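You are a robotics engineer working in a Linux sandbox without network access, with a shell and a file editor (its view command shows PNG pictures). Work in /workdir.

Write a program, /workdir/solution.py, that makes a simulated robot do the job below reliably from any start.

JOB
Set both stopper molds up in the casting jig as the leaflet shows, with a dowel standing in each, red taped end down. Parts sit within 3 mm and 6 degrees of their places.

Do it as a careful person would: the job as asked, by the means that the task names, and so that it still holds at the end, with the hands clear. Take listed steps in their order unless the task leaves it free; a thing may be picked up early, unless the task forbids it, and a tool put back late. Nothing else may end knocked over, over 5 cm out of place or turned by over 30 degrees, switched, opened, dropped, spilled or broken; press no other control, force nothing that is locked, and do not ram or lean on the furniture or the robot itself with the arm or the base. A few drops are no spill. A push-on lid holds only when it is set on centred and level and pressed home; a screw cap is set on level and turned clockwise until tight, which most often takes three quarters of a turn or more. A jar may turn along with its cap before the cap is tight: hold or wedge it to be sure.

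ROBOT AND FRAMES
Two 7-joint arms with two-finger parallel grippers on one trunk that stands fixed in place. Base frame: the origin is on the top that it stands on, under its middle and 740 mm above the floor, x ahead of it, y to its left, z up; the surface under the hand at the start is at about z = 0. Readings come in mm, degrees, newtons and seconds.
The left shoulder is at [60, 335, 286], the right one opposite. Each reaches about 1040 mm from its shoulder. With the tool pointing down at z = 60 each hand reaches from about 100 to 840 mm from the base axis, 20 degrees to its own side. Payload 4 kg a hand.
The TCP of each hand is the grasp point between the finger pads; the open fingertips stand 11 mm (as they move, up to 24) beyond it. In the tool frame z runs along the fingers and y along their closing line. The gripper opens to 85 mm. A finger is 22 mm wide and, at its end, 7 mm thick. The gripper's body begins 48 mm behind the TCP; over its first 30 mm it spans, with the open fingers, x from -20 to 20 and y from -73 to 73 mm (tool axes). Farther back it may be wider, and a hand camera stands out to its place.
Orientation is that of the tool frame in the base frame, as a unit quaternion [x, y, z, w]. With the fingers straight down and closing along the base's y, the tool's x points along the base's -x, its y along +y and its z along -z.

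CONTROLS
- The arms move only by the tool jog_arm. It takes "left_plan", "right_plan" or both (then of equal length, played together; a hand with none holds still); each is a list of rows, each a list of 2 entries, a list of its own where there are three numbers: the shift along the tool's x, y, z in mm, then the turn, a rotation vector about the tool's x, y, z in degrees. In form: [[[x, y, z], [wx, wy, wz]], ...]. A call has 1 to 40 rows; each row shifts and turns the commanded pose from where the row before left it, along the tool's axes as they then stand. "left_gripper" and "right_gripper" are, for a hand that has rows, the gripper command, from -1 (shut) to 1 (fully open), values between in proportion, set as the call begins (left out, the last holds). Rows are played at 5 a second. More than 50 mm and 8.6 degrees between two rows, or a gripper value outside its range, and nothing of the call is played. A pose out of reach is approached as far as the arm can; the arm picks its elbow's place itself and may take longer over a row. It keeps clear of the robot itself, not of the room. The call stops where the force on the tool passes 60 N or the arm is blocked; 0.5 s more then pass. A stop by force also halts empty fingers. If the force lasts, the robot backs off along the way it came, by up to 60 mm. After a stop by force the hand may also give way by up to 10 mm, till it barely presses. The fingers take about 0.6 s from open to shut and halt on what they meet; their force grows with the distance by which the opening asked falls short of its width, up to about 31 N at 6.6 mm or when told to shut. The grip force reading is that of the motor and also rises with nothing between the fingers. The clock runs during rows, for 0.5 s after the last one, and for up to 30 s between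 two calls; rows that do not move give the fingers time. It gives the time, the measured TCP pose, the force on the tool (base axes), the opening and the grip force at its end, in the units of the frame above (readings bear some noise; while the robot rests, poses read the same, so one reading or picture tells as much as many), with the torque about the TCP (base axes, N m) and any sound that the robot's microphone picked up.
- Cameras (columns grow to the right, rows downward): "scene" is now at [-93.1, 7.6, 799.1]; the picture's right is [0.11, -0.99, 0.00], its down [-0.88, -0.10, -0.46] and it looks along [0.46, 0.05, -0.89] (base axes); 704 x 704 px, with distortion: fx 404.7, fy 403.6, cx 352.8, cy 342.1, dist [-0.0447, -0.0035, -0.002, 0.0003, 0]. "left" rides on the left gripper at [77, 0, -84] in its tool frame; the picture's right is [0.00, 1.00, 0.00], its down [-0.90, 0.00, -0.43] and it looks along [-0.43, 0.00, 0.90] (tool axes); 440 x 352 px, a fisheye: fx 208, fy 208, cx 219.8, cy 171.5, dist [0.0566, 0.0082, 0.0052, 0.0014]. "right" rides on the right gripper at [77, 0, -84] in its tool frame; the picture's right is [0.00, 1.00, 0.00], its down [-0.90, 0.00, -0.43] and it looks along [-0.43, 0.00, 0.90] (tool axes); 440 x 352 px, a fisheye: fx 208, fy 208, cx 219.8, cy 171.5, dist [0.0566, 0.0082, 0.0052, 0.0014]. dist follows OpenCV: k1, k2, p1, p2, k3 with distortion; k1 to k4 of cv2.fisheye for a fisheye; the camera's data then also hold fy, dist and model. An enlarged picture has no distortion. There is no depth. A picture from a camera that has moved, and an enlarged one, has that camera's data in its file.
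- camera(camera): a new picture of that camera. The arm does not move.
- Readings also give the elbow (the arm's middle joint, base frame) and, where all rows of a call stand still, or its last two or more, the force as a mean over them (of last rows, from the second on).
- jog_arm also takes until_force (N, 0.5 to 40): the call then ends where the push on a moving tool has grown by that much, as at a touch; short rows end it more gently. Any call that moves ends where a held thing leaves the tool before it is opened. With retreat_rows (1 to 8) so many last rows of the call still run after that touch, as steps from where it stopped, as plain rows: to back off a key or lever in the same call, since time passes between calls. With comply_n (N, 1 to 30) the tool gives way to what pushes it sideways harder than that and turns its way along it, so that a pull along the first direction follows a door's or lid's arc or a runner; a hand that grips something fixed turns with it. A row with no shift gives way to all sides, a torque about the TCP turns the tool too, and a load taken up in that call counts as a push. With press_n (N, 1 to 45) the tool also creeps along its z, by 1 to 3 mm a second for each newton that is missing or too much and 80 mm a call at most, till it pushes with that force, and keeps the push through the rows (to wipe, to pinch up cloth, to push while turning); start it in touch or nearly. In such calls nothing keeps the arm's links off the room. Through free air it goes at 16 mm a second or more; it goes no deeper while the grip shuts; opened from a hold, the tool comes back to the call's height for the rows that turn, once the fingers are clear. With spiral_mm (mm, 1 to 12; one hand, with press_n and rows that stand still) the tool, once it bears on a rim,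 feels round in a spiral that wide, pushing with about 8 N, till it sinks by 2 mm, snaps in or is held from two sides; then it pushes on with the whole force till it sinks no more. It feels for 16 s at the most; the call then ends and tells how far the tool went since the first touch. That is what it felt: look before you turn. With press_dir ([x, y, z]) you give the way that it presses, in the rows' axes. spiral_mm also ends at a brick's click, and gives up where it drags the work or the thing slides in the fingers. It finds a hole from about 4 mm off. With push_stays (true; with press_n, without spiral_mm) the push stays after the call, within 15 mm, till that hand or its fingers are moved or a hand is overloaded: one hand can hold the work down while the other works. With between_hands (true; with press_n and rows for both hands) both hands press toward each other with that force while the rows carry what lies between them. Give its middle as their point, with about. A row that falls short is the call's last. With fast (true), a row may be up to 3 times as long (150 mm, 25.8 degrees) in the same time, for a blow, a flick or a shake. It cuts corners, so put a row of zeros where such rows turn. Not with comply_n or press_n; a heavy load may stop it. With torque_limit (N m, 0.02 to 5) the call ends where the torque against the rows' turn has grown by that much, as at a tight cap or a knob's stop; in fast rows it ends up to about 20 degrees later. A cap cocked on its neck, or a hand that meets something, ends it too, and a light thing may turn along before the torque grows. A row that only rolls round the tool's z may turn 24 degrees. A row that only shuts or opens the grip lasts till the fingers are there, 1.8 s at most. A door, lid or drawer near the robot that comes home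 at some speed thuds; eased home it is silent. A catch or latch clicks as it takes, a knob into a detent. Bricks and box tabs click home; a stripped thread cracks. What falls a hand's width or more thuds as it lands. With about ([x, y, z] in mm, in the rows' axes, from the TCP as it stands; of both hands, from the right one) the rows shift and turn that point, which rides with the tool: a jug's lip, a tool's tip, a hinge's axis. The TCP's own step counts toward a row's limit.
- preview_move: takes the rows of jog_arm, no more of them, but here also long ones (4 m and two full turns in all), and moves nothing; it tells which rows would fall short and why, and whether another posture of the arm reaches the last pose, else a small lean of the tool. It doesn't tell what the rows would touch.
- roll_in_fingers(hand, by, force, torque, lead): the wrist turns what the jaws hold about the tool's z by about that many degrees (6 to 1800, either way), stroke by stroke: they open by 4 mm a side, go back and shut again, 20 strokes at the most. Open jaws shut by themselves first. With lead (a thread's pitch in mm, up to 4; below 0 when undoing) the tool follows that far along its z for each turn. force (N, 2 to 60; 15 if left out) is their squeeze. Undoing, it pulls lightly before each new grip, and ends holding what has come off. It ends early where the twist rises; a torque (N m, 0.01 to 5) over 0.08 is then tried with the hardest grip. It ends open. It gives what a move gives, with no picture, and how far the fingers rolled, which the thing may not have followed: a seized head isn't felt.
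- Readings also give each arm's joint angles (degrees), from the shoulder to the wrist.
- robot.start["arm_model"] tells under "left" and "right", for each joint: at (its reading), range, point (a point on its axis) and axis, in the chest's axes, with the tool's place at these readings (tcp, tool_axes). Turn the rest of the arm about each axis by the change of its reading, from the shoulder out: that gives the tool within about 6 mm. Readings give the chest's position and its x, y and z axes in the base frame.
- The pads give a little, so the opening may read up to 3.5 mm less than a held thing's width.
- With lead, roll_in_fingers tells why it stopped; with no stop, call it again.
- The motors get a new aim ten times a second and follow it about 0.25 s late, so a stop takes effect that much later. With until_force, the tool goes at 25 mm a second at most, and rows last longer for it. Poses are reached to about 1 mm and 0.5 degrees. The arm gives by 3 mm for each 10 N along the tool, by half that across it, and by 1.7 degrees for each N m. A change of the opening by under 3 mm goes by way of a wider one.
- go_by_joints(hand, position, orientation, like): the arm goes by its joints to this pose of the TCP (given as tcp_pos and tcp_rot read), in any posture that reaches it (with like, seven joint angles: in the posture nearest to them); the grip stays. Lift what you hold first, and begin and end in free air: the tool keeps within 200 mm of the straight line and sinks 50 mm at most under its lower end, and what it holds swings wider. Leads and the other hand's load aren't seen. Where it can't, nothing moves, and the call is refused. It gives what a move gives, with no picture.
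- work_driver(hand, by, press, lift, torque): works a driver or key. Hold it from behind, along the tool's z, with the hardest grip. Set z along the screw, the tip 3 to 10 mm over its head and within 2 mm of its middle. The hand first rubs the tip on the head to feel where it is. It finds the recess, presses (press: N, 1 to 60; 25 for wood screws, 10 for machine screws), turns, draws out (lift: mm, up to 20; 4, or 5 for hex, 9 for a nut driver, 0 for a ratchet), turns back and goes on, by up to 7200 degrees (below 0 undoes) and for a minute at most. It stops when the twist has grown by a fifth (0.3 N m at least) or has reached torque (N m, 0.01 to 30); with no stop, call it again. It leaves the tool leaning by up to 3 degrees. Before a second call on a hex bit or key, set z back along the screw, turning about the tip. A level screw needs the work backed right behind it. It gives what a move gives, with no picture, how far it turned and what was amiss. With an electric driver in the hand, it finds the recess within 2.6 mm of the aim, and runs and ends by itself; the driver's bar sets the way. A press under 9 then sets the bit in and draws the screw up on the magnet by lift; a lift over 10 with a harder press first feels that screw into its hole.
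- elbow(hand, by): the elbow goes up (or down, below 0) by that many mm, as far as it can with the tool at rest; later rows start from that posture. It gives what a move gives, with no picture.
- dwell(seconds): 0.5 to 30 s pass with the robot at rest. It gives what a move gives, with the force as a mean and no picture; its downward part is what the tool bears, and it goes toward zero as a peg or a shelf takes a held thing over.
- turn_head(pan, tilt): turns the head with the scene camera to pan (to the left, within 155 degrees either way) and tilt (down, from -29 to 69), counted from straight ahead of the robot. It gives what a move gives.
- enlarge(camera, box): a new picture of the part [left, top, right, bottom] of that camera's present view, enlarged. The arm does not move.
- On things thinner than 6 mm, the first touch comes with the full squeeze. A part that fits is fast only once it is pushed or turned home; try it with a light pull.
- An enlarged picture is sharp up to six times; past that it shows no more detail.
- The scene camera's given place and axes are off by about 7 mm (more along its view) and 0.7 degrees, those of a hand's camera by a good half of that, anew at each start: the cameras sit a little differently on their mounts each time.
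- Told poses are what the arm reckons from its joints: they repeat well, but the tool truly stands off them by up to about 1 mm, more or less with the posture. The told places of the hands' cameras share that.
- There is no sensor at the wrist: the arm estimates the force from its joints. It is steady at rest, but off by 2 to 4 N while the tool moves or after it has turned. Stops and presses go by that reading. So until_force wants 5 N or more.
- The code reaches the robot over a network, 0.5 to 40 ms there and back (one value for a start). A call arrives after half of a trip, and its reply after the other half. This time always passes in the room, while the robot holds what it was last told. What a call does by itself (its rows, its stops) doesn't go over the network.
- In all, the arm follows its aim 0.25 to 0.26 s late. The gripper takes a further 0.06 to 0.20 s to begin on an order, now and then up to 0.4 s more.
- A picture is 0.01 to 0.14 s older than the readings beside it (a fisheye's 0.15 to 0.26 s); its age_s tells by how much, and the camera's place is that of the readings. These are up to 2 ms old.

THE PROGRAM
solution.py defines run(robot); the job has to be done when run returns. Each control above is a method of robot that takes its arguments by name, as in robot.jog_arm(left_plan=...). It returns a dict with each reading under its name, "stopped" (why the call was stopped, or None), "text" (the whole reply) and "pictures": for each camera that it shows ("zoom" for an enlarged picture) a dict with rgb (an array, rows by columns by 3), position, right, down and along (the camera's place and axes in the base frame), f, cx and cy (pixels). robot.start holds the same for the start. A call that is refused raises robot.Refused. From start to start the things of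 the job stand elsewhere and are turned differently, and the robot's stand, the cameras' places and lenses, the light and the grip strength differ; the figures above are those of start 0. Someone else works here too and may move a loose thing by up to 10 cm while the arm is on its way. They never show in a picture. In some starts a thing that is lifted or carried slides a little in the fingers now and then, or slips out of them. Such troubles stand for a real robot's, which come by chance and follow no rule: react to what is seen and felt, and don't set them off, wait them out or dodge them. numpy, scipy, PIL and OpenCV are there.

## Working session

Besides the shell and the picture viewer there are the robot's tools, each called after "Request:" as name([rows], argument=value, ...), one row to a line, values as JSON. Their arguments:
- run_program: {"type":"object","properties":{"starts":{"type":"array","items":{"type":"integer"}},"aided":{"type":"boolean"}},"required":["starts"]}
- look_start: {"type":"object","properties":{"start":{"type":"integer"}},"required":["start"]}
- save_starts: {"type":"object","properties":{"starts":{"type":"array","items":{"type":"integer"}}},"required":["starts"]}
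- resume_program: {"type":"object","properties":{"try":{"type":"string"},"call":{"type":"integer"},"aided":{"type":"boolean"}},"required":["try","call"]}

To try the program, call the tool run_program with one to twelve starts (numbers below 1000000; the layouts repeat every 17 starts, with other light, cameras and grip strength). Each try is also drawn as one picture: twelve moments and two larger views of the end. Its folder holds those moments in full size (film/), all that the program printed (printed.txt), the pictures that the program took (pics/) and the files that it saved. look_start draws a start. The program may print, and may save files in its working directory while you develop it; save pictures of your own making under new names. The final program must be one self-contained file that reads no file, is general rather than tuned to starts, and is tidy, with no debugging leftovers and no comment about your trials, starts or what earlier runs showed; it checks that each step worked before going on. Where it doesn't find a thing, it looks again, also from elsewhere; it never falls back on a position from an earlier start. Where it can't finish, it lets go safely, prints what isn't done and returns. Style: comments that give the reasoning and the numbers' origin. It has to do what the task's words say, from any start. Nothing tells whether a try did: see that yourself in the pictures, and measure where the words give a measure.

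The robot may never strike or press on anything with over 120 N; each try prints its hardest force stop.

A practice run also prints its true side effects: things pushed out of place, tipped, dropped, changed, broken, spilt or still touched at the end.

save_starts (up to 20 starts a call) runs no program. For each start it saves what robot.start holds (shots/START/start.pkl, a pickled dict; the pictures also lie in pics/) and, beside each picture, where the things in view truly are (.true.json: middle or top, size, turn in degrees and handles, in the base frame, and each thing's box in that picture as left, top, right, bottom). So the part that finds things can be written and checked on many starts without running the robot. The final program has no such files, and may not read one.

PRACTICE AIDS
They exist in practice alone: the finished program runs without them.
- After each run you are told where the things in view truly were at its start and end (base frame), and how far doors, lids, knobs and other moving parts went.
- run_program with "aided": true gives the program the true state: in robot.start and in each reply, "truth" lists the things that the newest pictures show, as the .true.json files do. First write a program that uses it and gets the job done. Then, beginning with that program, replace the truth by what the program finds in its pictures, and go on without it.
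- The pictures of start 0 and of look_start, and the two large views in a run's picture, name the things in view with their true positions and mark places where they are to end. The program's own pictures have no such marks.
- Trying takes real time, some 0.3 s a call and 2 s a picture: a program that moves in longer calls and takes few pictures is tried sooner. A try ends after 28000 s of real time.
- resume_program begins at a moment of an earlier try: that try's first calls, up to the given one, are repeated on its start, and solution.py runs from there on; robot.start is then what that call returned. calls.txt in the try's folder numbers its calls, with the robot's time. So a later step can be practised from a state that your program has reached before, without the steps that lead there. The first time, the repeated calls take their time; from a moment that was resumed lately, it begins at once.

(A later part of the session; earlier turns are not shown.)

```bash
cd /workdir && cat src/30_view.py src/40_fit.py
```

```text
# ---------------------------------------------------------------------------
# Pictures.
# ---------------------------------------------------------------------------

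# Hue (from, to; degrees) and least saturation of the materials, once the table is made grey:
# the measured ranges with some room.  The sheen on top faces is what sets the low saturations.
COLOURS = {
    "purple": (255, 335, 0.14),
    "blue": (205, 245, 0.35),
    "walnut": (-15, 34, 0.10),
    "oak": (18, 40, 0.25),
    "pine": (25, 52, 0.22),
    "dowel": (-20, 52, 0.17),
    "red": (-25, 18, 0.45),
    "not green": (-165, 70, 0.25),
}
# The woods lie close together (walnut 21, oak 30, pine 36), but keep within these narrower hues.
WOODS = {"walnut": (-15, 26.3), "oak": (26.3, 32.9), "pine": (31, 52), "dowel": (-20, 52)}


class View:
    """An enlarged picture, which has no distortion, with the camera that took it."""

    def __init__(self, picture, camera):
        self.camera = camera
        self.rgb = picture["rgb"].astype(np.float32)
        self.size = np.array(self.rgb.shape[1::-1])
        self.f, self.centre = picture["f"], np.array([picture["cx"], picture["cy"]])
        self.told = camera.told
        self.robot = [thing for arm in camera.arms for thing in arm.body()]     # as it stood then
        self._likeness = {}

    @property
    def pose(self):
        return self.told @ self.camera.correction

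    def pixels(self, points):
        """Where points given in the camera's frame appear."""
        return points[..., :2] / np.maximum(points[..., 2:], 5) * self.f + self.centre

    def shows(self, points, border=0):
        uv = self.pixels(points)
        return (points[..., 2] > 10) & ((uv >= border) & (uv <= self.size - 1 - border)).all(-1)

    def rays(self, uv):
        uv = (np.asarray(uv, float) - self.centre) / self.f
        return unit(np.concatenate([uv, np.ones(uv.shape[:-1] + (1,))], -1) @ self.pose[:3, :3].T)

    def at_height(self, uv, z):
        """The points of height z that lie behind these pixels."""
        rays, eye = self.rays(uv), self.pose[:3, 3]
        return eye + rays * (z - eye[2]) / np.minimum(rays[..., 2:], -0.01)

    def mask(self, things):
        """1 where the things appear."""
        mask = np.zeros(self.size[::-1], np.uint8)
        for thing in things:
            T = inverse(self.pose) @ thing.pose
            for solid in thing.shape.solids_seen_from(inverse(T)[:3, 3]):
                points = beyond(carry(T, solid.points), 20)
                if len(points):
                    outline = cv2.convexHull((self.pixels(points) * 16).astype(np.int32))
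                    cv2.fillConvexPoly(mask, outline, 1, shift=4)
        return mask

    def hsv(self):
        balanced = cv2.GaussianBlur(self.rgb, (0, 0), 0.8) * self.camera.grey.mean() / self.camera.grey
        return cv2.cvtColor(balanced.astype(np.float32), cv2.COLOR_RGB2HSV)

    def hue_within(self, low, high):
        """By how many degrees each pixel's hue lies within that range."""
        return (high - low) / 2 - np.abs(wrap(self.hsv[..., 0] - (low + high) / 2))

    def likeness(self, colour):
        """For each pixel, 0 to 1: how much it looks like that material."""
        if colour not in self._likeness:
            _, saturation, value = np.moveaxis(self.hsv, 2, 0)
            if colour == "paper":
                # Paper is a third brighter than the table or more; the closing fills in its print.
                likeness = (ndimage.grey_closing(value, 25) / self.camera.grey.mean() - 1.1) * 5
            else:
                low, high, least = COLOURS[colour]
                within = self.hue_within(low, high)
                # Near black, grain alone looks saturated.
                saturation = saturation * value / (value + 8)
                likeness = (within / 8 + 0.5).clip(0, 1) * ((saturation / least - 1) * 2 + 0.5).clip(0, 1)
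                # A face in shadow shows what it mirrors more than its own colour: it may be anything.
                likeness = np.maximum(likeness, 0.55 * (5.5 - 10 * value / self.camera.grey.mean()).clip(0, 1))
            self._likeness[colour] = likeness.clip(0, 1).astype(np.float32)
        return self._likeness[colour]


def beyond(points, depth):
    """Points that span what lies deeper than that of the convex body which the given ones span."""
    deep = points[:, 2] > depth
    if deep.all():
        return points
    a, b = points[deep, None], points[None, ~deep]
    cuts = a + (b - a) * (a[..., 2:] - depth) / (a[..., 2:] - b[..., 2:])
    return np.r_[points[deep], cuts.reshape(-1, 3)]


def grown(mask, pixels):
    return cv2.dilate(mask.astype(np.uint8), np.ones((2 * pixels + 1,) * 2, np.uint8)) > 0


def sample(image, uv):
    uv = uv.astype(np.float32)
    return cv2.remap(image, uv[..., 0], uv[..., 1], cv2.INTER_LINEAR, borderMode=cv2.BORDER_REPLICATE)


# ---------------------------------------------------------------------------
# Fitting shapes to the edges in pictures.
# ---------------------------------------------------------------------------

def in_front(view, thing, others):
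    """What may hide some of the thing, of the others and the robot, judged by the balls that hold them."""
    others = others + view.robot

    def ball(t):
        way, radius = t.middle - view.pose[:3, 3], norm(t.shape.size) / 2
        return unit(way), norm(way), radius, np.arcsin(radius / norm(way)) if radius < norm(way) else np.pi

    way, far, radius, angle = ball(thing)
    return [other for other, (w, f, r, a) in zip(others, map(ball, others))
            if f - r < far + radius and np.arccos(np.clip(w @ way, -1, 1)) < a + angle]


def hidden(view, points, others, grow):
    eye = view.pose[:3, 3]
    found = np.zeros(len(points), bool)
    for other in others:
        B = inverse(other.pose)
        found |= other.shape.hides(carry(B, points), carry(B, eye), grow)
    return found


def visible_samples(view, thing, others, spacing):
    """Points (in the thing's frame) `spacing` pixels apart on its edges in view, and their directions."""
    T = inverse(view.pose) @ thing.pose
    eye = inverse(T)[:3, 3]
    edges = thing.shape.edges_seen_from(eye)
    edges = edges[(carry(T, edges)[..., 2] > 10).all(1)]
    ends = view.pixels(carry(T, edges))
    lengths = norm(ends[:, 1] - ends[:, 0], axis=1)
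    along = np.arange(spacing / 2, lengths.sum(), spacing)
    index = np.searchsorted(np.cumsum(lengths), along)
    back = (np.cumsum(lengths)[index] - along) / lengths[index]
    ways = edges[index, 1] - edges[index, 0]
    points = edges[index, 1] - back[:, None] * ways
    keep = view.shows(carry(T, points), border=4)
    # An edge lies on its own shape, which is shrunk a little for the test; other things are grown,
    # since their places are less sure and their own edges would mislead.
    keep[keep] = ~thing.shape.hides(points[keep], eye, -0.15)
    keep[keep] = ~hidden(view, carry(thing.pose, points[keep]), in_front(view, thing, others), 0.3)
    return points[keep], unit(ways[keep])


class EdgeSearch:
    """For each sample on a thing's edges: the picture's edges that lie across it, and their merit."""

    KEPT = 6

    def __init__(self, view, thing, others, reach_mm):
        self.view, self.to_camera = view, inverse(view.pose)
        points, ways = visible_samples(view, thing, others, spacing=5)
        self.count = min(len(points), 500)
        some = np.linspace(0, len(points) - 1, self.count).astype(int)
        self.points, self.weight = points[some], len(points) / max(self.count, 1)
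        T = self.to_camera @ thing.pose
        self.uv = view.pixels(carry(T, self.points))
        tangent = unit(view.pixels(carry(T, self.points + 0.1 * ways[some])) - self.uv)
        self.normal = tangent[:, ::-1] * [1, -1]
        self.scale = view.f / carry(T, self.points)[:, 2]
        self.offsets, self.merits = np.zeros((2, self.count, self.KEPT))
        self.outline = np.zeros(self.count, bool)
        if self.count:
            reach = int(np.clip(reach_mm * np.median(self.scale), 4, 90)) + 3
            self._scan(thing, tangent, np.arange(-reach, reach + 1.0))

    def _scan(self, thing, tangent, steps):
        lines = self.uv[:, None] + steps[:, None] * self.normal[:, None]
        strips = [lines + k * tangent[:, None] for k in range(-3, 4)]
        tone = np.mean([sample(self.view.rgb, s) for s in strips], axis=0)
        own = np.mean([sample(self.view.likeness(thing.shape.colour), s) for s in strips[1::2]], axis=0)
        slope = norm(ndimage.gaussian_filter1d(tone, 0.9, axis=1, order=1), axis=2)
        before, after = np.roll(slope, 1, 1), np.roll(slope, -1, 1)
        # Set against the brightness, an edge in shadow counts nearly as much as one in light.
        # Grain reaches about 0.01 on that scale; edges that are far stronger all count the same.
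        strength = slope / (tone.mean(2) + 40)
        merit = strength ** 2 / (strength ** 2 + 0.03 ** 2) * ((slope >= before) & (slope > after))
        merit[:, :3] = merit[:, -3:] = 0
        # The thing's colour has to lie on the side where the thing is, and rather not on the other.
        mask = self.view.mask([thing]).astype(np.float32)
        inside = [sample(mask, (self.uv + k * self.normal)[:, None]) > 0.5 for k in (-2.5, 2.5)]
        for covered, k in zip(inside, (3, -3)):
            beside = np.roll(own, k, 1)
            merit *= np.where(covered, 0.15 + 0.85 * beside, 1 - 0.6 * beside)
        self.outline = (inside[0] != inside[1])[:, 0]
        fraction = (0.5 * (after - before) / np.maximum(2 * slope - before - after, 1e-9)).clip(-1, 1)
        best = np.argsort(-merit, axis=1)[:, :self.KEPT]
        self.offsets = np.take_along_axis(steps + fraction, best, 1)
        self.merits = np.take_along_axis(merit, best, 1)

    def displacement(self, thing):
        uv = self.view.pixels(carry(self.to_camera @ thing.pose, self.points))
        return ((uv - self.uv) * self.normal).sum(1)


@dataclass
class Fit:
    x: np.ndarray           # the parameters found
    # For each thing in each view:
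    outline: np.ndarray     # the number of samples on its outline,
    met: np.ndarray         # how many of these lie on an edge,
    evidence: np.ndarray    # and how many of all its samples do, less what chance alone would give


def fit_edges(scene, spread, reaches, tries=24):
    """Finds the parameters x for which scene(x) matches the pictures best.

    scene(x) lists (view, thing, things that may hide it).  spread is how far each parameter is
    likely to be from 0.  The search narrows over `reaches` (mm across an edge).
    """
    spread = np.asarray(spread, float)
    x = np.zeros(len(spread))
    for stage, reach in enumerate(reaches):
        searches = [EdgeSearch(*entry, reach) for entry in scene(x)]
        if not sum(s.count for s in searches):
            return Fit(x, *np.zeros((3, len(searches))))
        # Pixels across each edge for one spread of each parameter.
        J = np.transpose([np.concatenate([s.displacement(entry[1])
                                          for s, entry in zip(searches, scene(x + 0.01 * step))]) / 0.01
                          for step in np.diag(spread)])
        offsets, merits, scale = (np.concatenate([getattr(s, key) for s in searches])
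                                  for key in ("offsets", "merits", "scale"))
        # Several beginnings, so that an edge does not settle for its neighbour.
        u = np.random.default_rng(0).normal(size=(1 if stage else tries, len(x)))
        u[0] = 0
        for share in np.geomspace(0.3, 0.02, 9):
            blur = np.maximum(share * reach * scale, 0.7)
            for _ in range(2):
                misses = offsets - (u @ J.T)[..., None]
                pull = merits * np.exp(-0.5 * (misses / blur[:, None]) ** 2)
                total = pull.sum(2)
                # Neighbouring samples share their errors: four of them count as one.
                trust = 0.25 / ((total + 0.15) * blur ** 2)
                normal = (J.T * (trust * total)[:, None]) @ J + np.eye(len(x))
                gradient = (trust * (pull * misses).sum(2)) @ J - (u + x / spread)
                u += np.linalg.solve(normal, gradient[..., None])[..., 0]
        best = np.argmax(0.25 * np.log(total + 0.15).sum(1) - 0.5 * ((u + x / spread) ** 2).sum(1))
        x = x + u[best] * spread
    met = ((np.abs(misses[best]) < np.maximum(1.5, 0.4 * scale)[:, None]) * (merits / 0.3).clip(0, 1)).max(1)
    pieces = zip(searches, np.split(met, np.cumsum([s.count for s in searches])[:-1]))
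    return Fit(x, *np.transpose([(s.outline.sum(), m[s.outline].sum(), s.weight * (m - 0.35).sum()) for s, m in pieces]))
```

```bash
cd /workdir && cat src/45_find.py
```

```text
# ---------------------------------------------------------------------------
# Finding things in pictures.
# ---------------------------------------------------------------------------

DOUBTFUL = 0.3      # the most that a pixel counts for when something else may have given it its colour

# How far a thing may be from where it is thought to be (3 shifts, 3 turns).
LYING_FLAT = (5, 5, 0.7, 0.2, 0.2, 5)
ANYHOW = (3, 3, 3, 3, 3, 3)
# What is left of a camera's error after calibration; the arms are true to about 1 mm.
CAMERA_ERROR = (1, 1, 1, 0.25, 0.25, 0.3)


def colour_evidence(view, colour, others):
    """For each pixel, from 1 (a thing of that colour shows here) to -1 (none can be here)."""
    def showing(colours, margin):
        return grown(view.mask([t for t in others + view.robot if t.shape.colour in colours]), margin)

    evidence = 2 * view.likeness(colour) - 1
    if colour in WOODS:
        distinct = cv2.GaussianBlur(view.hue_within(*WOODS[colour]).clip(-1, 1), (0, 0), 1.2)
        # A dowel is made of pine, and does not stand out from it.
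        on_wood = distinct * (colour != "dowel")
        evidence = np.minimum(evidence, np.where(showing(WOODS, 2), on_wood, distinct.clip(DOUBTFUL)))
    # The leaflets show all the parts' colours.
    evidence = np.where(showing(["paper"], 2), evidence.clip(None, DOUBTFUL), evidence)
    # What lies behind a known thing is not ruled out, only less likely than what can be seen.
    evidence = np.where(showing(COLOURS, 0), evidence.clip(-0.2), evidence)
    taken = [colour, None] + ["dowel"] * (colour in ("red", "walnut"))
    return np.where(showing(taken, 1), -0.1, evidence).astype(np.float32)


def patches(view, shape, mask):
    """The patches in the mask that may be of the shape, the largest first: (pixels, centre, radius)."""
    count, labels, stats, centres = cv2.connectedComponentsWithStats(mask.astype(np.uint8))
    spots = view.at_height(np.nan_to_num(centres), 0)
    areas = stats[:, cv2.CC_STAT_AREA] * (norm(spots - view.pose[:3, 3], axis=1) / view.f) ** 2
    # Most of a thing may be hidden: a third of its smallest face is enough to look into.
    least = max(np.prod(np.sort(shape.size)[:2]) / 3, 100)
    for k in sorted(range(1, count), key=lambda k: -areas[k]):
        if areas[k] > least and (shape is LEAFLET or WORK_AREA.distance(spots[k]) < 0):
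            yield labels == k, centres[k], stats[k, 2:4].max() / 2


def attitudes(shape, rests):
    """Each way of resting at each heading, in steps that move the ends by a third of the width."""
    step = np.clip(np.degrees(0.66 * np.median(shape.size) / shape.size.max()), 2, 9)
    found = []
    for rest in rests:
        same_again = sum(np.allclose((rest @ s)[2, :3], rest[2, :3]) for s in shape.symmetries)
        found += [turn(z=yaw) @ rest for yaw in np.arange(0, 360 / same_again, step)]
    return found


def match_outlines(view, shape, poses, evidence, uv, reach):
    """Slides each pose over what lies within `reach` pixels of uv: (score, thing), the best first.

    Picture and outline are both cast on the table from the camera's place, since there an
    outline keeps its form when the thing is shifted.
    """
    eye, spot, cell = view.pose[:3, 3], view.at_height(uv, 0), np.median(shape.size) / 14
    pixels_per_cell = cell * view.f / norm(spot - eye)

    def cast(points, z=0.0):
        return eye + (points - eye) * (eye[2] - z) / np.maximum(eye[2] - points[..., 2:], eye[2] / 3)

    def over(point, T):
        return Thing(shape, shift(*cast(point, carry(T, shape.middle)[2])[:2]) @ T)

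    half = int(max(np.abs(cast(over(spot, T).points) - spot).max() for T in poses) / cell) + 2
    room = int(reach / pixels_per_cell) + half // 2
    steps = np.arange(-half - room, half + room + 1) * cell
    grid = carry(inverse(view.pose), spot + np.dstack(np.meshgrid(steps, steps, [0])))
    window = sample(cv2.GaussianBlur(evidence, (0, 0), 0.4 * pixels_per_cell), view.pixels(grid))
    window[~view.shows(grid)] = -0.1
    found = []
    for T in poses:
        # Drawn twice as large and then halved, the outline gets soft edges.
        stamp, there = np.zeros((4 * half + 2,) * 2, np.float32), over(spot, T).pose
        for solid in shape.solids:
            outline = 2 * ((cast(carry(there, solid.points)) - spot)[:, :2] / cell + half) + 0.5
            cv2.fillConvexPoly(stamp, cv2.convexHull((outline * 16).astype(np.int32)), 1, shift=4)
        stamp = cv2.resize(stamp, None, fx=0.5, fy=0.5, interpolation=cv2.INTER_AREA)
        _, score, _, at = cv2.minMaxLoc(cv2.matchTemplate(window, stamp, cv2.TM_CCORR))
        found.append((score, over(spot + cell * np.r_[np.array(at) - room, 0], T)))
    return sorted(found, key=lambda entry: -entry[0])


def mismatch(thing, other):
    """Distance and angle between two poses of one shape, at their least over its symmetries."""
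    if isinstance(thing.shape, Rod):
        angle = np.degrees(np.arccos(np.clip(thing.pose[:3, 2] @ other.pose[:3, 2], -1, 1)))
    else:
        angle = min(apart(thing.pose @ s, other.pose)[1] for s in thing.shape.symmetries)
    return norm(thing.middle - other.middle), angle


def aligned(thing, like):
    """Of the poses that are all the same for the thing's shape, the one most like the other thing's."""
    return min((thing.pose @ s for s in thing.shape.symmetries), key=lambda T: apart(T, like.pose)[1])


def near(thing, other, mm, degrees):
    return thing.shape is other.shape and bool(np.all(np.less(mismatch(thing, other), (mm, degrees))))


def guess(view, shape, rests, others):
    """For each patch of the shape's colour that nothing known explains, the poses that might.

    The patch that the shape fits best comes first.
    """
    evidence = colour_evidence(view, shape.colour, others)
    poses, found = attitudes(shape, rests), []
    unexplained = evidence > 0.5
    for _ in range(16):
        patch, uv, radius = next(patches(view, shape, unexplained), [None] * 3)
        if patch is None:
            break
        best = match_outlines(view, shape, poses[::2], evidence, uv, radius)[0][1]
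        # Perspective changes across the picture, so the match is made again round the first find.
        uv = view.pixels(carry(inverse(view.pose), best.middle))
        matches = match_outlines(view, shape, poses, evidence, uv, 0)
        covered = view.mask([matches[0][1]]) > 0
        score = evidence[covered].sum()
        if score < 0.2 * covered.sum() or not unexplained[covered].any():
            unexplained &= ~patch
            continue
        distinct = []
        for other_score, thing in matches:
            if other_score > 0.8 * matches[0][0] and all(mismatch(thing, d)[1] > 20 for d in distinct[:10]):
                distinct.append(thing)
        spilt = (unexplained & grown(covered, 4) & ~grown(covered, 1)).sum()
        found.append(((score - 2 * spilt) / covered.sum(), distinct[:10]))
        evidence[covered] = evidence[covered].clip(None, 0)
        unexplained &= ~grown(covered, 2)
    return [things for _, things in sorted(found, key=lambda entry: -entry[0])]


def guess_anyhow(views, shape, spot, others):
    """Poses near the spot, leaning any way, in which the shape lies within its colour in all the views.

    Many poses drawn by chance climb uphill, and the worse half is dropped again and again.
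    """
    rng = np.random.default_rng(0)
    model = shape.cloud[rng.choice(len(shape.cloud), 90)] - shape.middle
    if shape is DOWEL:
        model = corners([0], [0], np.linspace(0, DOWEL_LENGTH, 60)) - shape.middle
    taped = ((model[:, 2] + shape.middle[2] < TAPE_LENGTH) & (shape is DOWEL)).astype(int)
    sharp = [np.dstack([colour_evidence(view, c, others) for c in (shape.colour, "red")]) for view in views]

    def lookup(maps, points, layer):
        found = []
        for view, evidence in zip(views, maps):
            local = carry(inverse(view.pose), points)
            u, v = np.moveaxis(view.pixels(local).round().clip(0, view.size - 1).astype(int), -1, 0)
            found.append(np.where(view.shows(local), evidence[v, u, layer], -0.1))
        return np.mean(found, axis=0)

    # Each pose begins with one of its points at a place that has the colour in most views.
    grid = spot * [1, 1, 0] + corners(range(-150, 151, 4), range(-150, 151, 4), range(2, 160, 4))
    votes = lookup(sharp, grid, taped.max())
    if votes.max() < 0.4:
        return []
    seeds, count = grid[votes > 0.7 * votes.max()], 3200
    turns = Rotation.random(count, rng).as_matrix()
    anchors = rng.choice(model[taped == taped.max()], count)
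    middles = rng.choice(seeds, count) - np.einsum("nij,nj->ni", turns, anchors)

    # The lines of sight through such places have to pass through the box that holds the shape.
    eyes = np.repeat([view.pose[:3, 3] for view in views], 30, axis=0)
    rays = unit(rng.choice(seeds, len(eyes)) - eyes)

    def merit(maps, turns, middles):
        points = middles[:, None] + model @ turns.transpose(0, 2, 1)
        pace = 1 / (rays @ turns + 1e-9)
        midway, half = (middles[:, None] - eyes) @ turns * pace, np.abs(pace) * shape.size / 2
        missed = ((midway - half).max(2) - (midway + half).min(2)).clip(0, 15) / 15
        sunk = -(points[..., 2].min(1) + 1).clip(None, 0)
        return lookup(maps, points, taped).mean(1) - missed.mean(1) - 0.05 * sunk

    for stride in np.geomspace(7, 1, 6):
        maps = [cv2.GaussianBlur(evidence, (0, 0), 0.5 * stride * view.f / norm(spot - view.pose[:3, 3]))
                for view, evidence in zip(views, sharp)]
        merits = merit(maps, turns, middles)
        for _ in range(30):
            steps = rng.normal(size=(2, len(turns), 3)) * stride * rng.random((2, len(turns), 1))
            tried = (turns @ Rotation.from_rotvec(steps[0] * 2 / (shape.size.sum() - shape.size)).as_matrix(),
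                     middles + steps[1])
            gain = merit(maps, *tried) - merits
            turns[gain > 0], middles[gain > 0] = tried[0][gain > 0], tried[1][gain > 0]
            merits += gain.clip(0)
        better = np.argsort(-merits)[:len(merits) // 2]
        turns, middles = turns[better], middles[better]
    distinct = []
    for R, middle in zip(turns, middles):
        thing = Thing(shape, pose(middle, R) @ shift(*-shape.middle))
        if not any(near(thing, other, 5, 12) for other in distinct):
            distinct.append(thing)
    return distinct[:10]


def look_alikes(thing):
    """The thing turned by quarter turns in each way that leaves its outline much the same."""
    shape, found = thing.shape, [thing]
    for R in Rotation.create_group("O").as_matrix():
        other = Thing(shape, thing.pose @ pose(shape.middle, R) @ shift(*-shape.middle))
        if np.all(np.abs(R) @ shape.size < 1.65 * shape.size) and not any(near(other, f, 1, 1) for f in found):
            found.append(other)
    return found[1:]


@dataclass
class Sighting:
    thing: Thing
    quality: float      # 0 to 1: how much of its outline lies on edges
    filled: float       # 0 to 1: how much of what should show of it has its colour
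    evidence: float

    @property
    def merit(self):
        """Evidence alone would favour a wrong pose that shows more edges than the right one."""
        return max(self.evidence, 0) * self.quality ** 2 * self.filled

    @property
    def likely(self):
        return self.quality > 0.55 and self.filled > 0.75

    @property
    def sure(self):
        return self.quality > 0.8 and self.filled > 0.85


def best_of(sightings):
    return max(sightings, key=lambda sighting: sighting.merit)


def best_three(sightings):
    return sorted(sightings, key=lambda sighting: -sighting.merit)[:3]


def points_in_view(view, thing, others):
    """Those of the points spread over the thing that lie in the picture and behind nothing else."""
    points = carry(thing.pose, thing.shape.cloud)
    points = points[view.shows(carry(inverse(view.pose), points))]
    return points[~hidden(view, points, in_front(view, thing, others), 0.3)]


def shows_most(view, thing, others, share=0.6):
    return len(points_in_view(view, thing, others)) > share * len(thing.shape.cloud)


def filled(views, thing, others):
    """How much of what should show of the thing has its colour.  A dowel also has to have its tape."""
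    coloured, taped = [np.zeros(2)], [np.ones(2)]
    for view in views:
        points = points_in_view(view, thing, others)
        u, v = view.pixels(carry(inverse(view.pose), points)).round().astype(int).T
        inner = cv2.erode(view.mask([thing]), None)[v, u] > 0
        coloured.append(view.likeness(thing.shape.colour)[v, u][inner] > 0.4)
        if thing.shape is DOWEL:
            tape = np.abs(carry(inverse(thing.pose), points)[:, 2] - TAPE_LENGTH / 2) < TAPE_LENGTH / 2 - 4
            taped.append(view.likeness("red")[v, u][inner & tape] > 0.4)
    return float(min(np.concatenate(coloured).mean(), np.concatenate(taped).mean() + 0.2))


def refine(views, thing, others, spread, reach, anchors=()):
    """Fits the thing to the pictures; spread is how far it may be off, reach how far to look for edges.

    Each camera is a little off in its own way.  Anchors, things whose poses are known and which
    show in the same pictures, take that error out.
    """
    with_errors = len(views) > 1 or len(anchors) > 0
    centre = shift(*thing.middle)

    def scene(x):
        entries = []
        for view, error in zip(views, x[6:].reshape(-1, 6) if with_errors else [np.zeros(6)]):
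            E = centre @ nudge(error) @ inverse(centre)
            shown = [Thing(t.shape, E @ t.pose) for t in (thing.moved(x[:6]), *anchors)]
            entries += [(view, t, others + [s for s in shown if s is not t]) for t in shown]
        return entries

    fit = fit_edges(scene, np.r_[spread, CAMERA_ERROR * len(views) * with_errors], np.geomspace(reach, 0.6, 3))
    own, found = slice(None, None, 1 + len(anchors)), thing.moved(fit.x[:6])
    return Sighting(found, fit.met[own].sum() / max(fit.outline[own].sum(), 20),
                    filled(views, found, others + list(anchors)), fit.evidence[own].sum())
```

```bash
cd /workdir && cat src/50_arm.py src/60_world.py
```

```text
# ---------------------------------------------------------------------------
# The robot: its cameras and arms.
# ---------------------------------------------------------------------------

class Trouble(Exception):
    """A step did not work out; it may be tried again after a fresh look."""


class Impasse(Exception):
    """The job cannot go on."""


# The hand camera's place in the tool frame, from the robot's description.
HAND_CAMERA = pose((77, 0, -84), (turn(y=-25.5) @ turn(z=90))[:3, :3])
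OPEN = 85.0
LINK_BALL = 56 * unit(corners(*[(-1, 0, 1)] * 3))      # swept from joint to joint, it holds an arm's link


def pointing_down(x, y, z, yaw):
    """The tool straight down; at yaw 0 it closes along y with its camera on the robot's side."""
    return shift(x, y, z) @ turn(z=yaw) @ turn(y=180)


class Camera:
    def __init__(self, robot, name, arms):
        self.robot, self.name, self.arms = robot, name, arms
        self.lens = robot.start["pictures"][name]
        self.size = np.array(self.lens["rgb"].shape[1::-1])
        self.told = np.eye(4)           # its pose as the robot tells it
        self.correction = np.eye(4)     # from there to its true pose
        self.grey = np.ones(3)          # the colour in which it shows the table
        self.balance(self.lens["rgb"].reshape(-1, 3).astype(float))

    def balance(self, colours):
        pale = colours[np.ptp(colours, axis=1) < 0.25 * colours.max(1)]
        if len(pale) > 100:
            self.grey = np.median(pale / pale.mean(1, keepdims=True), axis=0) * np.median(pale)

    def enlarge(self, box):
        picture = self.robot.enlarge(camera=self.name, box=[int(b) for b in box])["pictures"]["zoom"]
        if self.name == "scene":
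            axes = np.c_[picture["right"], picture["down"], picture["along"]]
            self.told = pose(picture["position"], Rotation.from_matrix(axes).as_matrix())
        return View(picture, self)

    def wide(self, points=None):
        """All that it sees, or all round the points.  The bare table in it sets the white balance."""
        view = self.enlarge([0, 0, *self.size]) if points is None else self.frame(points)
        table = carry(inverse(view.pose), corners(range(100, 500, 8), range(-450, 450, 8), [0]))
        table = table[view.shows(table)]
        if len(table):
            self.balance(sample(view.rgb, view.pixels(table)[None])[0])
        return view

    def frame(self, points, margin=8.0):
        return self.enlarge(self.box(points, margin))

    def box(self, points, margin):
        """The part of its picture that holds these points (base frame) and `margin` mm round them."""
        lens = self.lens
        points = carry(inverse(self.told @ self.correction), points)
        points = (points[:, None] + corners(span(2 * margin), span(2 * margin), [0])).reshape(1, -1, 3)
        points[..., 2] = points[..., 2].clip(20)
        matrix = np.array([[lens["f"], 0, lens["cx"]], [0, lens["fy"], lens["cy"]], [0, 0, 1]])
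        project = cv2.fisheye.projectPoints if lens["model"] == "fisheye" else cv2.projectPoints
        uv = project(points, np.zeros(3), np.zeros(3), matrix, np.array(lens["dist"], float))[0]
        low, high = (np.clip(end(uv.reshape(-1, 2), axis=0), 0, self.size) for end in (np.min, np.max))
        # More than six times enlarged, a picture only grows blurred.
        extent = np.maximum(high - low, self.size[0] / 6)
        low = np.clip((low + high - extent) / 2, 0, self.size - extent)
        return np.r_[low, low + extent]

    def calibrate(self, seen, jig, doubt):
        """Sets the correction for which the sightings of the jig agree.

        Each is the camera's told pose and the jig's corners in its frame.  Gives the jig's pose,
        which may have been off by `doubt` mm, and the misfit left (mm).  The cameras' spreads
        are those of the robot's description.
        """
        spread = np.array([7, 7, 10, 0.7, 0.7, 0.7]) * (1 if self.name == "scene" else 0.6)

        def jig_at(u):
            return jig.moved(doubt * np.array([u[6], u[7], 0, 0, 0, u[8] / 15]))

        def misfit(u):
            # The points of one sighting share an error of about 0.3 mm: together they count as one.
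            return np.concatenate([u] + [
                (carry(told @ nudge(u[:6] * spread), points) - jig_at(u).points).ravel() / 0.3 / len(points) ** 0.5
                for told, points in seen])

        best = least_squares(misfit, np.zeros(9))
        self.correction = nudge(best.x[:6] * spread)
        return jig_at(best.x).pose, 0.3 * norm(best.fun[9:]) / max(len(seen), 1) ** 0.5


class Linkage:
    """An arm with its third joint at 0: the elbow then stands straight above the line from
    shoulder to wrist, well clear of the table, and the joint angles have a closed form."""

    def __init__(self, model, chest):
        axes, points, T = [], [], chest
        for axis, point, angle in zip(model["axis"], model["point"], model["at"]):
            axes.append(T[:3, :3] @ axis)
            points.append(carry(T, point))
            T = T @ shift(*point) @ turn(*-angle * unit(np.array(axis))) @ shift(*-np.array(point))
        # With all readings at 0 the arm points straight up, and each axis lies along y or z.
        self.signs = np.sign(np.sum(axes, axis=1))
        self.shoulder = np.r_[points[0][:2], points[1][2]]
        self.upper, self.fore = points[3][2] - points[1][2], points[5][2] - points[3][2]
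        self.aside = points[5][1] - points[0][1]
        tool = T @ pose(model["tcp"], np.transpose(model["tool_axes"]))
        self.tool = shift(z=tool[2, 3] - points[5][2]) @ turn(z=heading(tool[:3, 0]))
        self.limits = np.array(model["range"], float)

    def frames(self, q):
        """The poses of elbow, wrist and tool."""
        a = q * self.signs
        elbow = shift(*self.shoulder) @ turn(z=a[0]) @ turn(y=a[1]) @ shift(0, self.aside, self.upper)
        wrist = elbow @ turn(y=a[3]) @ shift(z=self.fore)
        return elbow, wrist, wrist @ turn(z=a[4]) @ turn(y=a[5]) @ turn(z=a[6]) @ self.tool

    def postures(self, T):
        """The two sets of joint angles (wrist bent either way) that come nearest to the tool pose."""
        goal = T @ inverse(self.tool)
        v = goal[:3, 3] - self.shoulder
        out = np.sqrt(max(v[0] ** 2 + v[1] ** 2 - self.aside ** 2, 1))
        cosine = (out ** 2 + v[2] ** 2 - self.upper ** 2 - self.fore ** 2) / (2 * self.upper * self.fore)
        bend = np.arccos(np.clip(cosine, -1, 1))
        lean = heading([v[2], out]) - heading([self.upper + self.fore * np.cos(bend), self.fore * np.sin(bend)])
        a = np.array([heading(v) - heading([out, self.aside]), lean, 0, np.degrees(bend), 0, 0, 0])
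        rest = inverse(self.frames(a * self.signs)[1]) @ goal
        found = []
        for way in (1, -1):
            a[4] = heading(way * rest[:2, 2])
            a[5] = way * heading([rest[2, 2], norm(rest[:2, 2])])
            a[6] = heading((turn(y=-a[5]) @ turn(z=-a[4]) @ rest)[:3, 0])
            found.append(a * self.signs)
        return found

    def allows(self, q):
        """Whether the joints keep some room; the elbow needs little, as the pose alone sets it."""
        room = np.array([40, 5, 0, 1, 10, 4, 10])
        return bool(np.all((q > self.limits[:, 0] + room) & (q < self.limits[:, 1] - room)) and q[3] > 20)

    def cloud(self, q):
        """Points all round the upper arm and the forearm."""
        elbow, wrist, _ = self.frames(q)
        axis = np.r_[np.linspace(self.shoulder, elbow[:3, 3], 9), np.linspace(elbow[:3, 3], wrist[:3, 3], 9)]
        return (axis[:, None] + LINK_BALL).reshape(-1, 3)


class Arm:
    # A row may shift by 50 mm and turn by 8.6 degrees, or roll by 24 if it does nothing else.
    ROW_MM, ROW_DEGREES, ROWS = 48.0, 8.3, 40

    def __init__(self, robot, side, arms):
        self.robot, self.side = robot, side
        start = robot.start
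        chest = pose(start["chest position"], np.transpose(start["chest axes"]))
        self.linkage = Linkage(start["arm_model"][side], chest)
        self.camera = Camera(robot, side, arms)
        self.note(start)
        self.aim = self.tcp             # the commanded pose, as far as it is known
        self.opening = OPEN
        # Out to its own side and above all that stands about, the arm hides the least from the head.
        self.outward = np.sign(self.linkage.shoulder[1])
        self.rest = pointing_down(150, 790 * self.outward, 380, 150 * self.outward)

    def note(self, reply):
        self.reply = reply
        self.tcp = pose(self.read("tcp_pos"), Rotation.from_quat(self.read("tcp_rot")).as_matrix())
        self.gap = float(self.read("finger_gap"))
        self.camera.told = self.tcp @ HAND_CAMERA

    def read(self, name):
        return np.array(self.reply[f"{self.side}_{name}"], float)

    def body(self):
        """The hand and the links as they stand now."""
        joints = [self.linkage.shoulder * [1, 1, 0], self.linkage.shoulder, self.read("elbow"),
                  (self.tcp @ inverse(self.linkage.tool))[:3, 3]]
        links = Shape("arm", None, [Solid(np.r_[a + LINK_BALL, b + LINK_BALL]) for a, b in chain(joints)], [])
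        return [Thing(hand(round(self.gap)), self.tcp), Thing(links, np.eye(4))]

    def rows(self, poses, mm, degrees):
        """Rows of at most that size which lead from the present aim through the poses."""
        steps = [inverse(a) @ b for a, b in chain([self.aim] + between([self.aim] + poses, mm, degrees))]
        return [[step[:3, 3].tolist(), rotvec(step).tolist()] for step in steps]

    def jog(self, poses, speed=240.0, **options):
        """Goes through the poses at up to `speed` mm/s.  Gives why it was stopped, or None."""
        rows = self.rows(poses, min(speed / 5, self.ROW_MM), self.ROW_DEGREES)
        for first in range(0, len(rows), self.ROWS):
            self.note(self.robot.jog_arm(**{f"{self.side}_plan": rows[first:first + self.ROWS],
                                            f"{self.side}_gripper": 2 * self.opening / OPEN - 1}, **options))
            if self.reply["stopped"]:
                # After a stop the robot takes the place where it stands as its aim.
                self.aim = self.tcp
                return self.reply["stopped"]
        self.aim = poses[-1]
        if apart(self.aim, self.tcp)[0] > 20 or apart(self.aim, self.tcp)[1] > 8:
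            self.aim = self.tcp
            return "it fell short"
        return None

    def can_follow(self, poses):
        rows = self.rows(poses, 1000, 120)
        try:
            return "fall short" not in self.robot.preview_move(**{f"{self.side}_plan": rows})["text"]
        except self.robot.Refused:
            return False

    def swing(self, begin, goal):
        """Poses along an even turn of all joints, which keeps each of them within its range."""
        q0, q1 = self.linkage.postures(begin)[0], self.linkage.postures(goal)[0]
        # With its elbow elsewhere, the real arm may stand where the last joint here has wrapped.
        actual = self.read("joint angles")
        q0[6] = actual[6] + wrap(q0[6] - actual[6])
        count = int(np.abs(q1 - q0).max() / 20) + 1
        return [self.linkage.frames(q)[2] for q in np.linspace(q0, q1, count + 1)[1:-1]] + [goal]

    def grip(self, opening):
        """Sets the fingers; a single row that stands still lasts until they are there."""
        self.opening = min(opening, OPEN)
        self.jog([self.aim])

    def by_joints(self, goal):
        """Goes to the goal in the posture that the plans reckon with.  Gives whether it could."""
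        try:
            self.note(self.robot.go_by_joints(
                hand=self.side, position=goal[:3, 3].tolist(), like=self.linkage.postures(goal)[0].tolist(),
                orientation=Rotation.from_matrix(goal[:3, :3]).as_quat().tolist()))
        except self.robot.Refused:
            return False
        self.aim = self.tcp if self.reply["stopped"] else goal
        return not self.reply["stopped"]

    def raise_elbow(self):
        """The elbow drifts aside as the arm moves; the plans reckon with it at its highest."""
        highest = self.linkage.frames(self.linkage.postures(self.tcp)[0])[0][2, 3]
        for _ in range(3):
            if self.read("elbow")[2] < highest - 15:
                self.note(self.robot.elbow(hand=self.side, by=200))

    def settle(self):
        """A picture is up to 0.26 s older than its readings, so the arm has to stand that long."""
        self.note(self.robot.dwell(seconds=0.5))


# ---------------------------------------------------------------------------
# What is known of the table.
# ---------------------------------------------------------------------------

FAR = 25.0                  # clearances beyond this are all alike
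AT_ITS_PLACE = (2.4, 5.0)   # mm and degrees: the 3 and 6 that the job allows, less what a measurement errs


def clearance(points, things):
    """How near the points come to the things; below 0, how deep they reach into them."""
    nearest = FAR
    low, high = points.min(0) - FAR, points.max(0) + FAR
    for thing in things:
        shape, extent = thing.shape, np.abs(thing.pose[:3, :3]) @ thing.shape.size / 2
        if np.any(thing.middle - extent > high) or np.any(thing.middle + extent < low):
            continue
        local = carry(inverse(thing.pose), points)
        local = local[(np.abs(local - shape.middle) < shape.size / 2 + max(nearest, 0)).all(1)]
        if len(local):
            nearest = min(nearest, *[solid.distance(local).min() for solid in shape.solids])
    return nearest


class Clutter:
    """Whatever else stands about: each coloured patch in the head's view that nothing known explains,
    taken for the tallest thing that it may show."""

    def __init__(self, view, known):
        self.view = view
        self.coloured = grown(view.likeness("not green") > 0.6, 1)
        self.strange = self.coloured.copy()
        self.explain(known + view.robot)

    def explain(self, things):
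        view = self.view
        self.strange = ndimage.binary_opening(self.strange & ~grown(view.mask(things), 4), np.ones((4, 4)))
        # A column counts from the table up for as long as it appears within colour.
        columns = corners(range(0, 720, 5), range(-650, 650, 5), [0])[:, None] + corners([0], [0], range(0, 210, 7))
        uv = view.pixels(carry(inverse(view.pose), columns)).round().clip(0, view.size - 1)
        u, v = np.moveaxis(uv.astype(int), 2, 0)
        self.tree = cKDTree(columns[np.logical_and.accumulate(self.coloured[v, u], 1) & self.strange[v, u][:, :1]])

    def clearance(self, points):
        # The columns' points lie 5 to 7 mm apart, so the thing itself may be 4 mm nearer.
        return self.tree.query(points, distance_upper_bound=FAR)[0].min() - 4


class Table:
    def __init__(self, arms):
        self.arms = arms
        self.fixed = [Thing(TRUNK, np.eye(4))]
        self.bases = {arm: Thing(ARM_BASE, shift(*arm.linkage.shoulder[:2])) for arm in arms}
        self.jig = self.rack = self.clutter = None
        self.loose = []
        self.placed = {}        # for each step that is done, its part
        self.lost = []          # parts that have to be looked for, where they were last

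    def things(self, *without):
        return [t for t in self.fixed + self.loose + list(self.placed.values()) if t not in without]

    def missing(self, shape):
        return sum(step.shape is shape for step in STEPS) - sum(t.shape is shape for t in self.things())

    def to_do(self):
        return [step for step in STEPS if step not in self.placed]

    def add(self, part):
        """Takes note of a part that was seen.  If it sits at a place, that step is done."""
        alike = [t for t in self.lost if t.shape is part.shape]
        if alike:
            old = min(alike, key=lambda t: norm(t.middle - part.middle))
            self.lost.remove(old)
            if near(part, old, 8, 8):
                # It has not moved after all, and a plan made for it still holds.
                old.pose, part = aligned(part, old), old
        step = next((s for s in STEPS if near(part, self.place(s), *AT_ITS_PLACE)), None)
        if step:
            self.placed[step] = part
        else:
            self.loose.append(part)
        if self.clutter:
            self.clutter.explain([part])

    def lose(self, part):
        self.loose = [t for t in self.loose if t is not part]
        self.placed = {step: t for step, t in self.placed.items() if t is not part}
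        self.lost.append(part)

    def has_room_for(self, part):
        """Whether it reaches into nothing, give or take the 4 mm by which places may be off."""
        return clearance(carry(part.pose, part.shape.cloud), self.things(part)) > -4

    def room(self, cloud, poses, *without):
        """How near the cloud comes, in these poses, to anything but the table's top."""
        things = self.things(*without) + list(self.bases.values())
        clouds = [carry(T, cloud) for T in poses]
        return min([clearance(c, things) for c in clouds] + [self.clutter.clearance(c) for c in clouds if self.clutter])

    def reaches(self, arm, *poses):
        """Whether the arm's joints allow the poses, with its links clear of all that is known."""
        things = self.things() + [base for other, base in self.bases.items() if other is not arm]
        postures = (arm.linkage.postures(T)[0] for T in poses)
        return all(arm.linkage.allows(q) and clearance(arm.linkage.cloud(q), things) > 15 for q in postures)

    def place(self, step):
        """The part of that step as it is to end.  A dowel follows the bar, which has some play."""
        T = self.jig.pose @ step.place
        for bar in [t for t in self.placed.values() if t.shape is BAR and step.shape is DOWEL]:
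            bores = carry(bar.pose, corners(span(2 * MOLD_X), [0], [BAR_HEIGHT / 2]))
            T[:2, 3] = min(bores[:, :2], key=lambda bore: norm(bore - T[:2, 3]))
        return Thing(step.shape, T)
```

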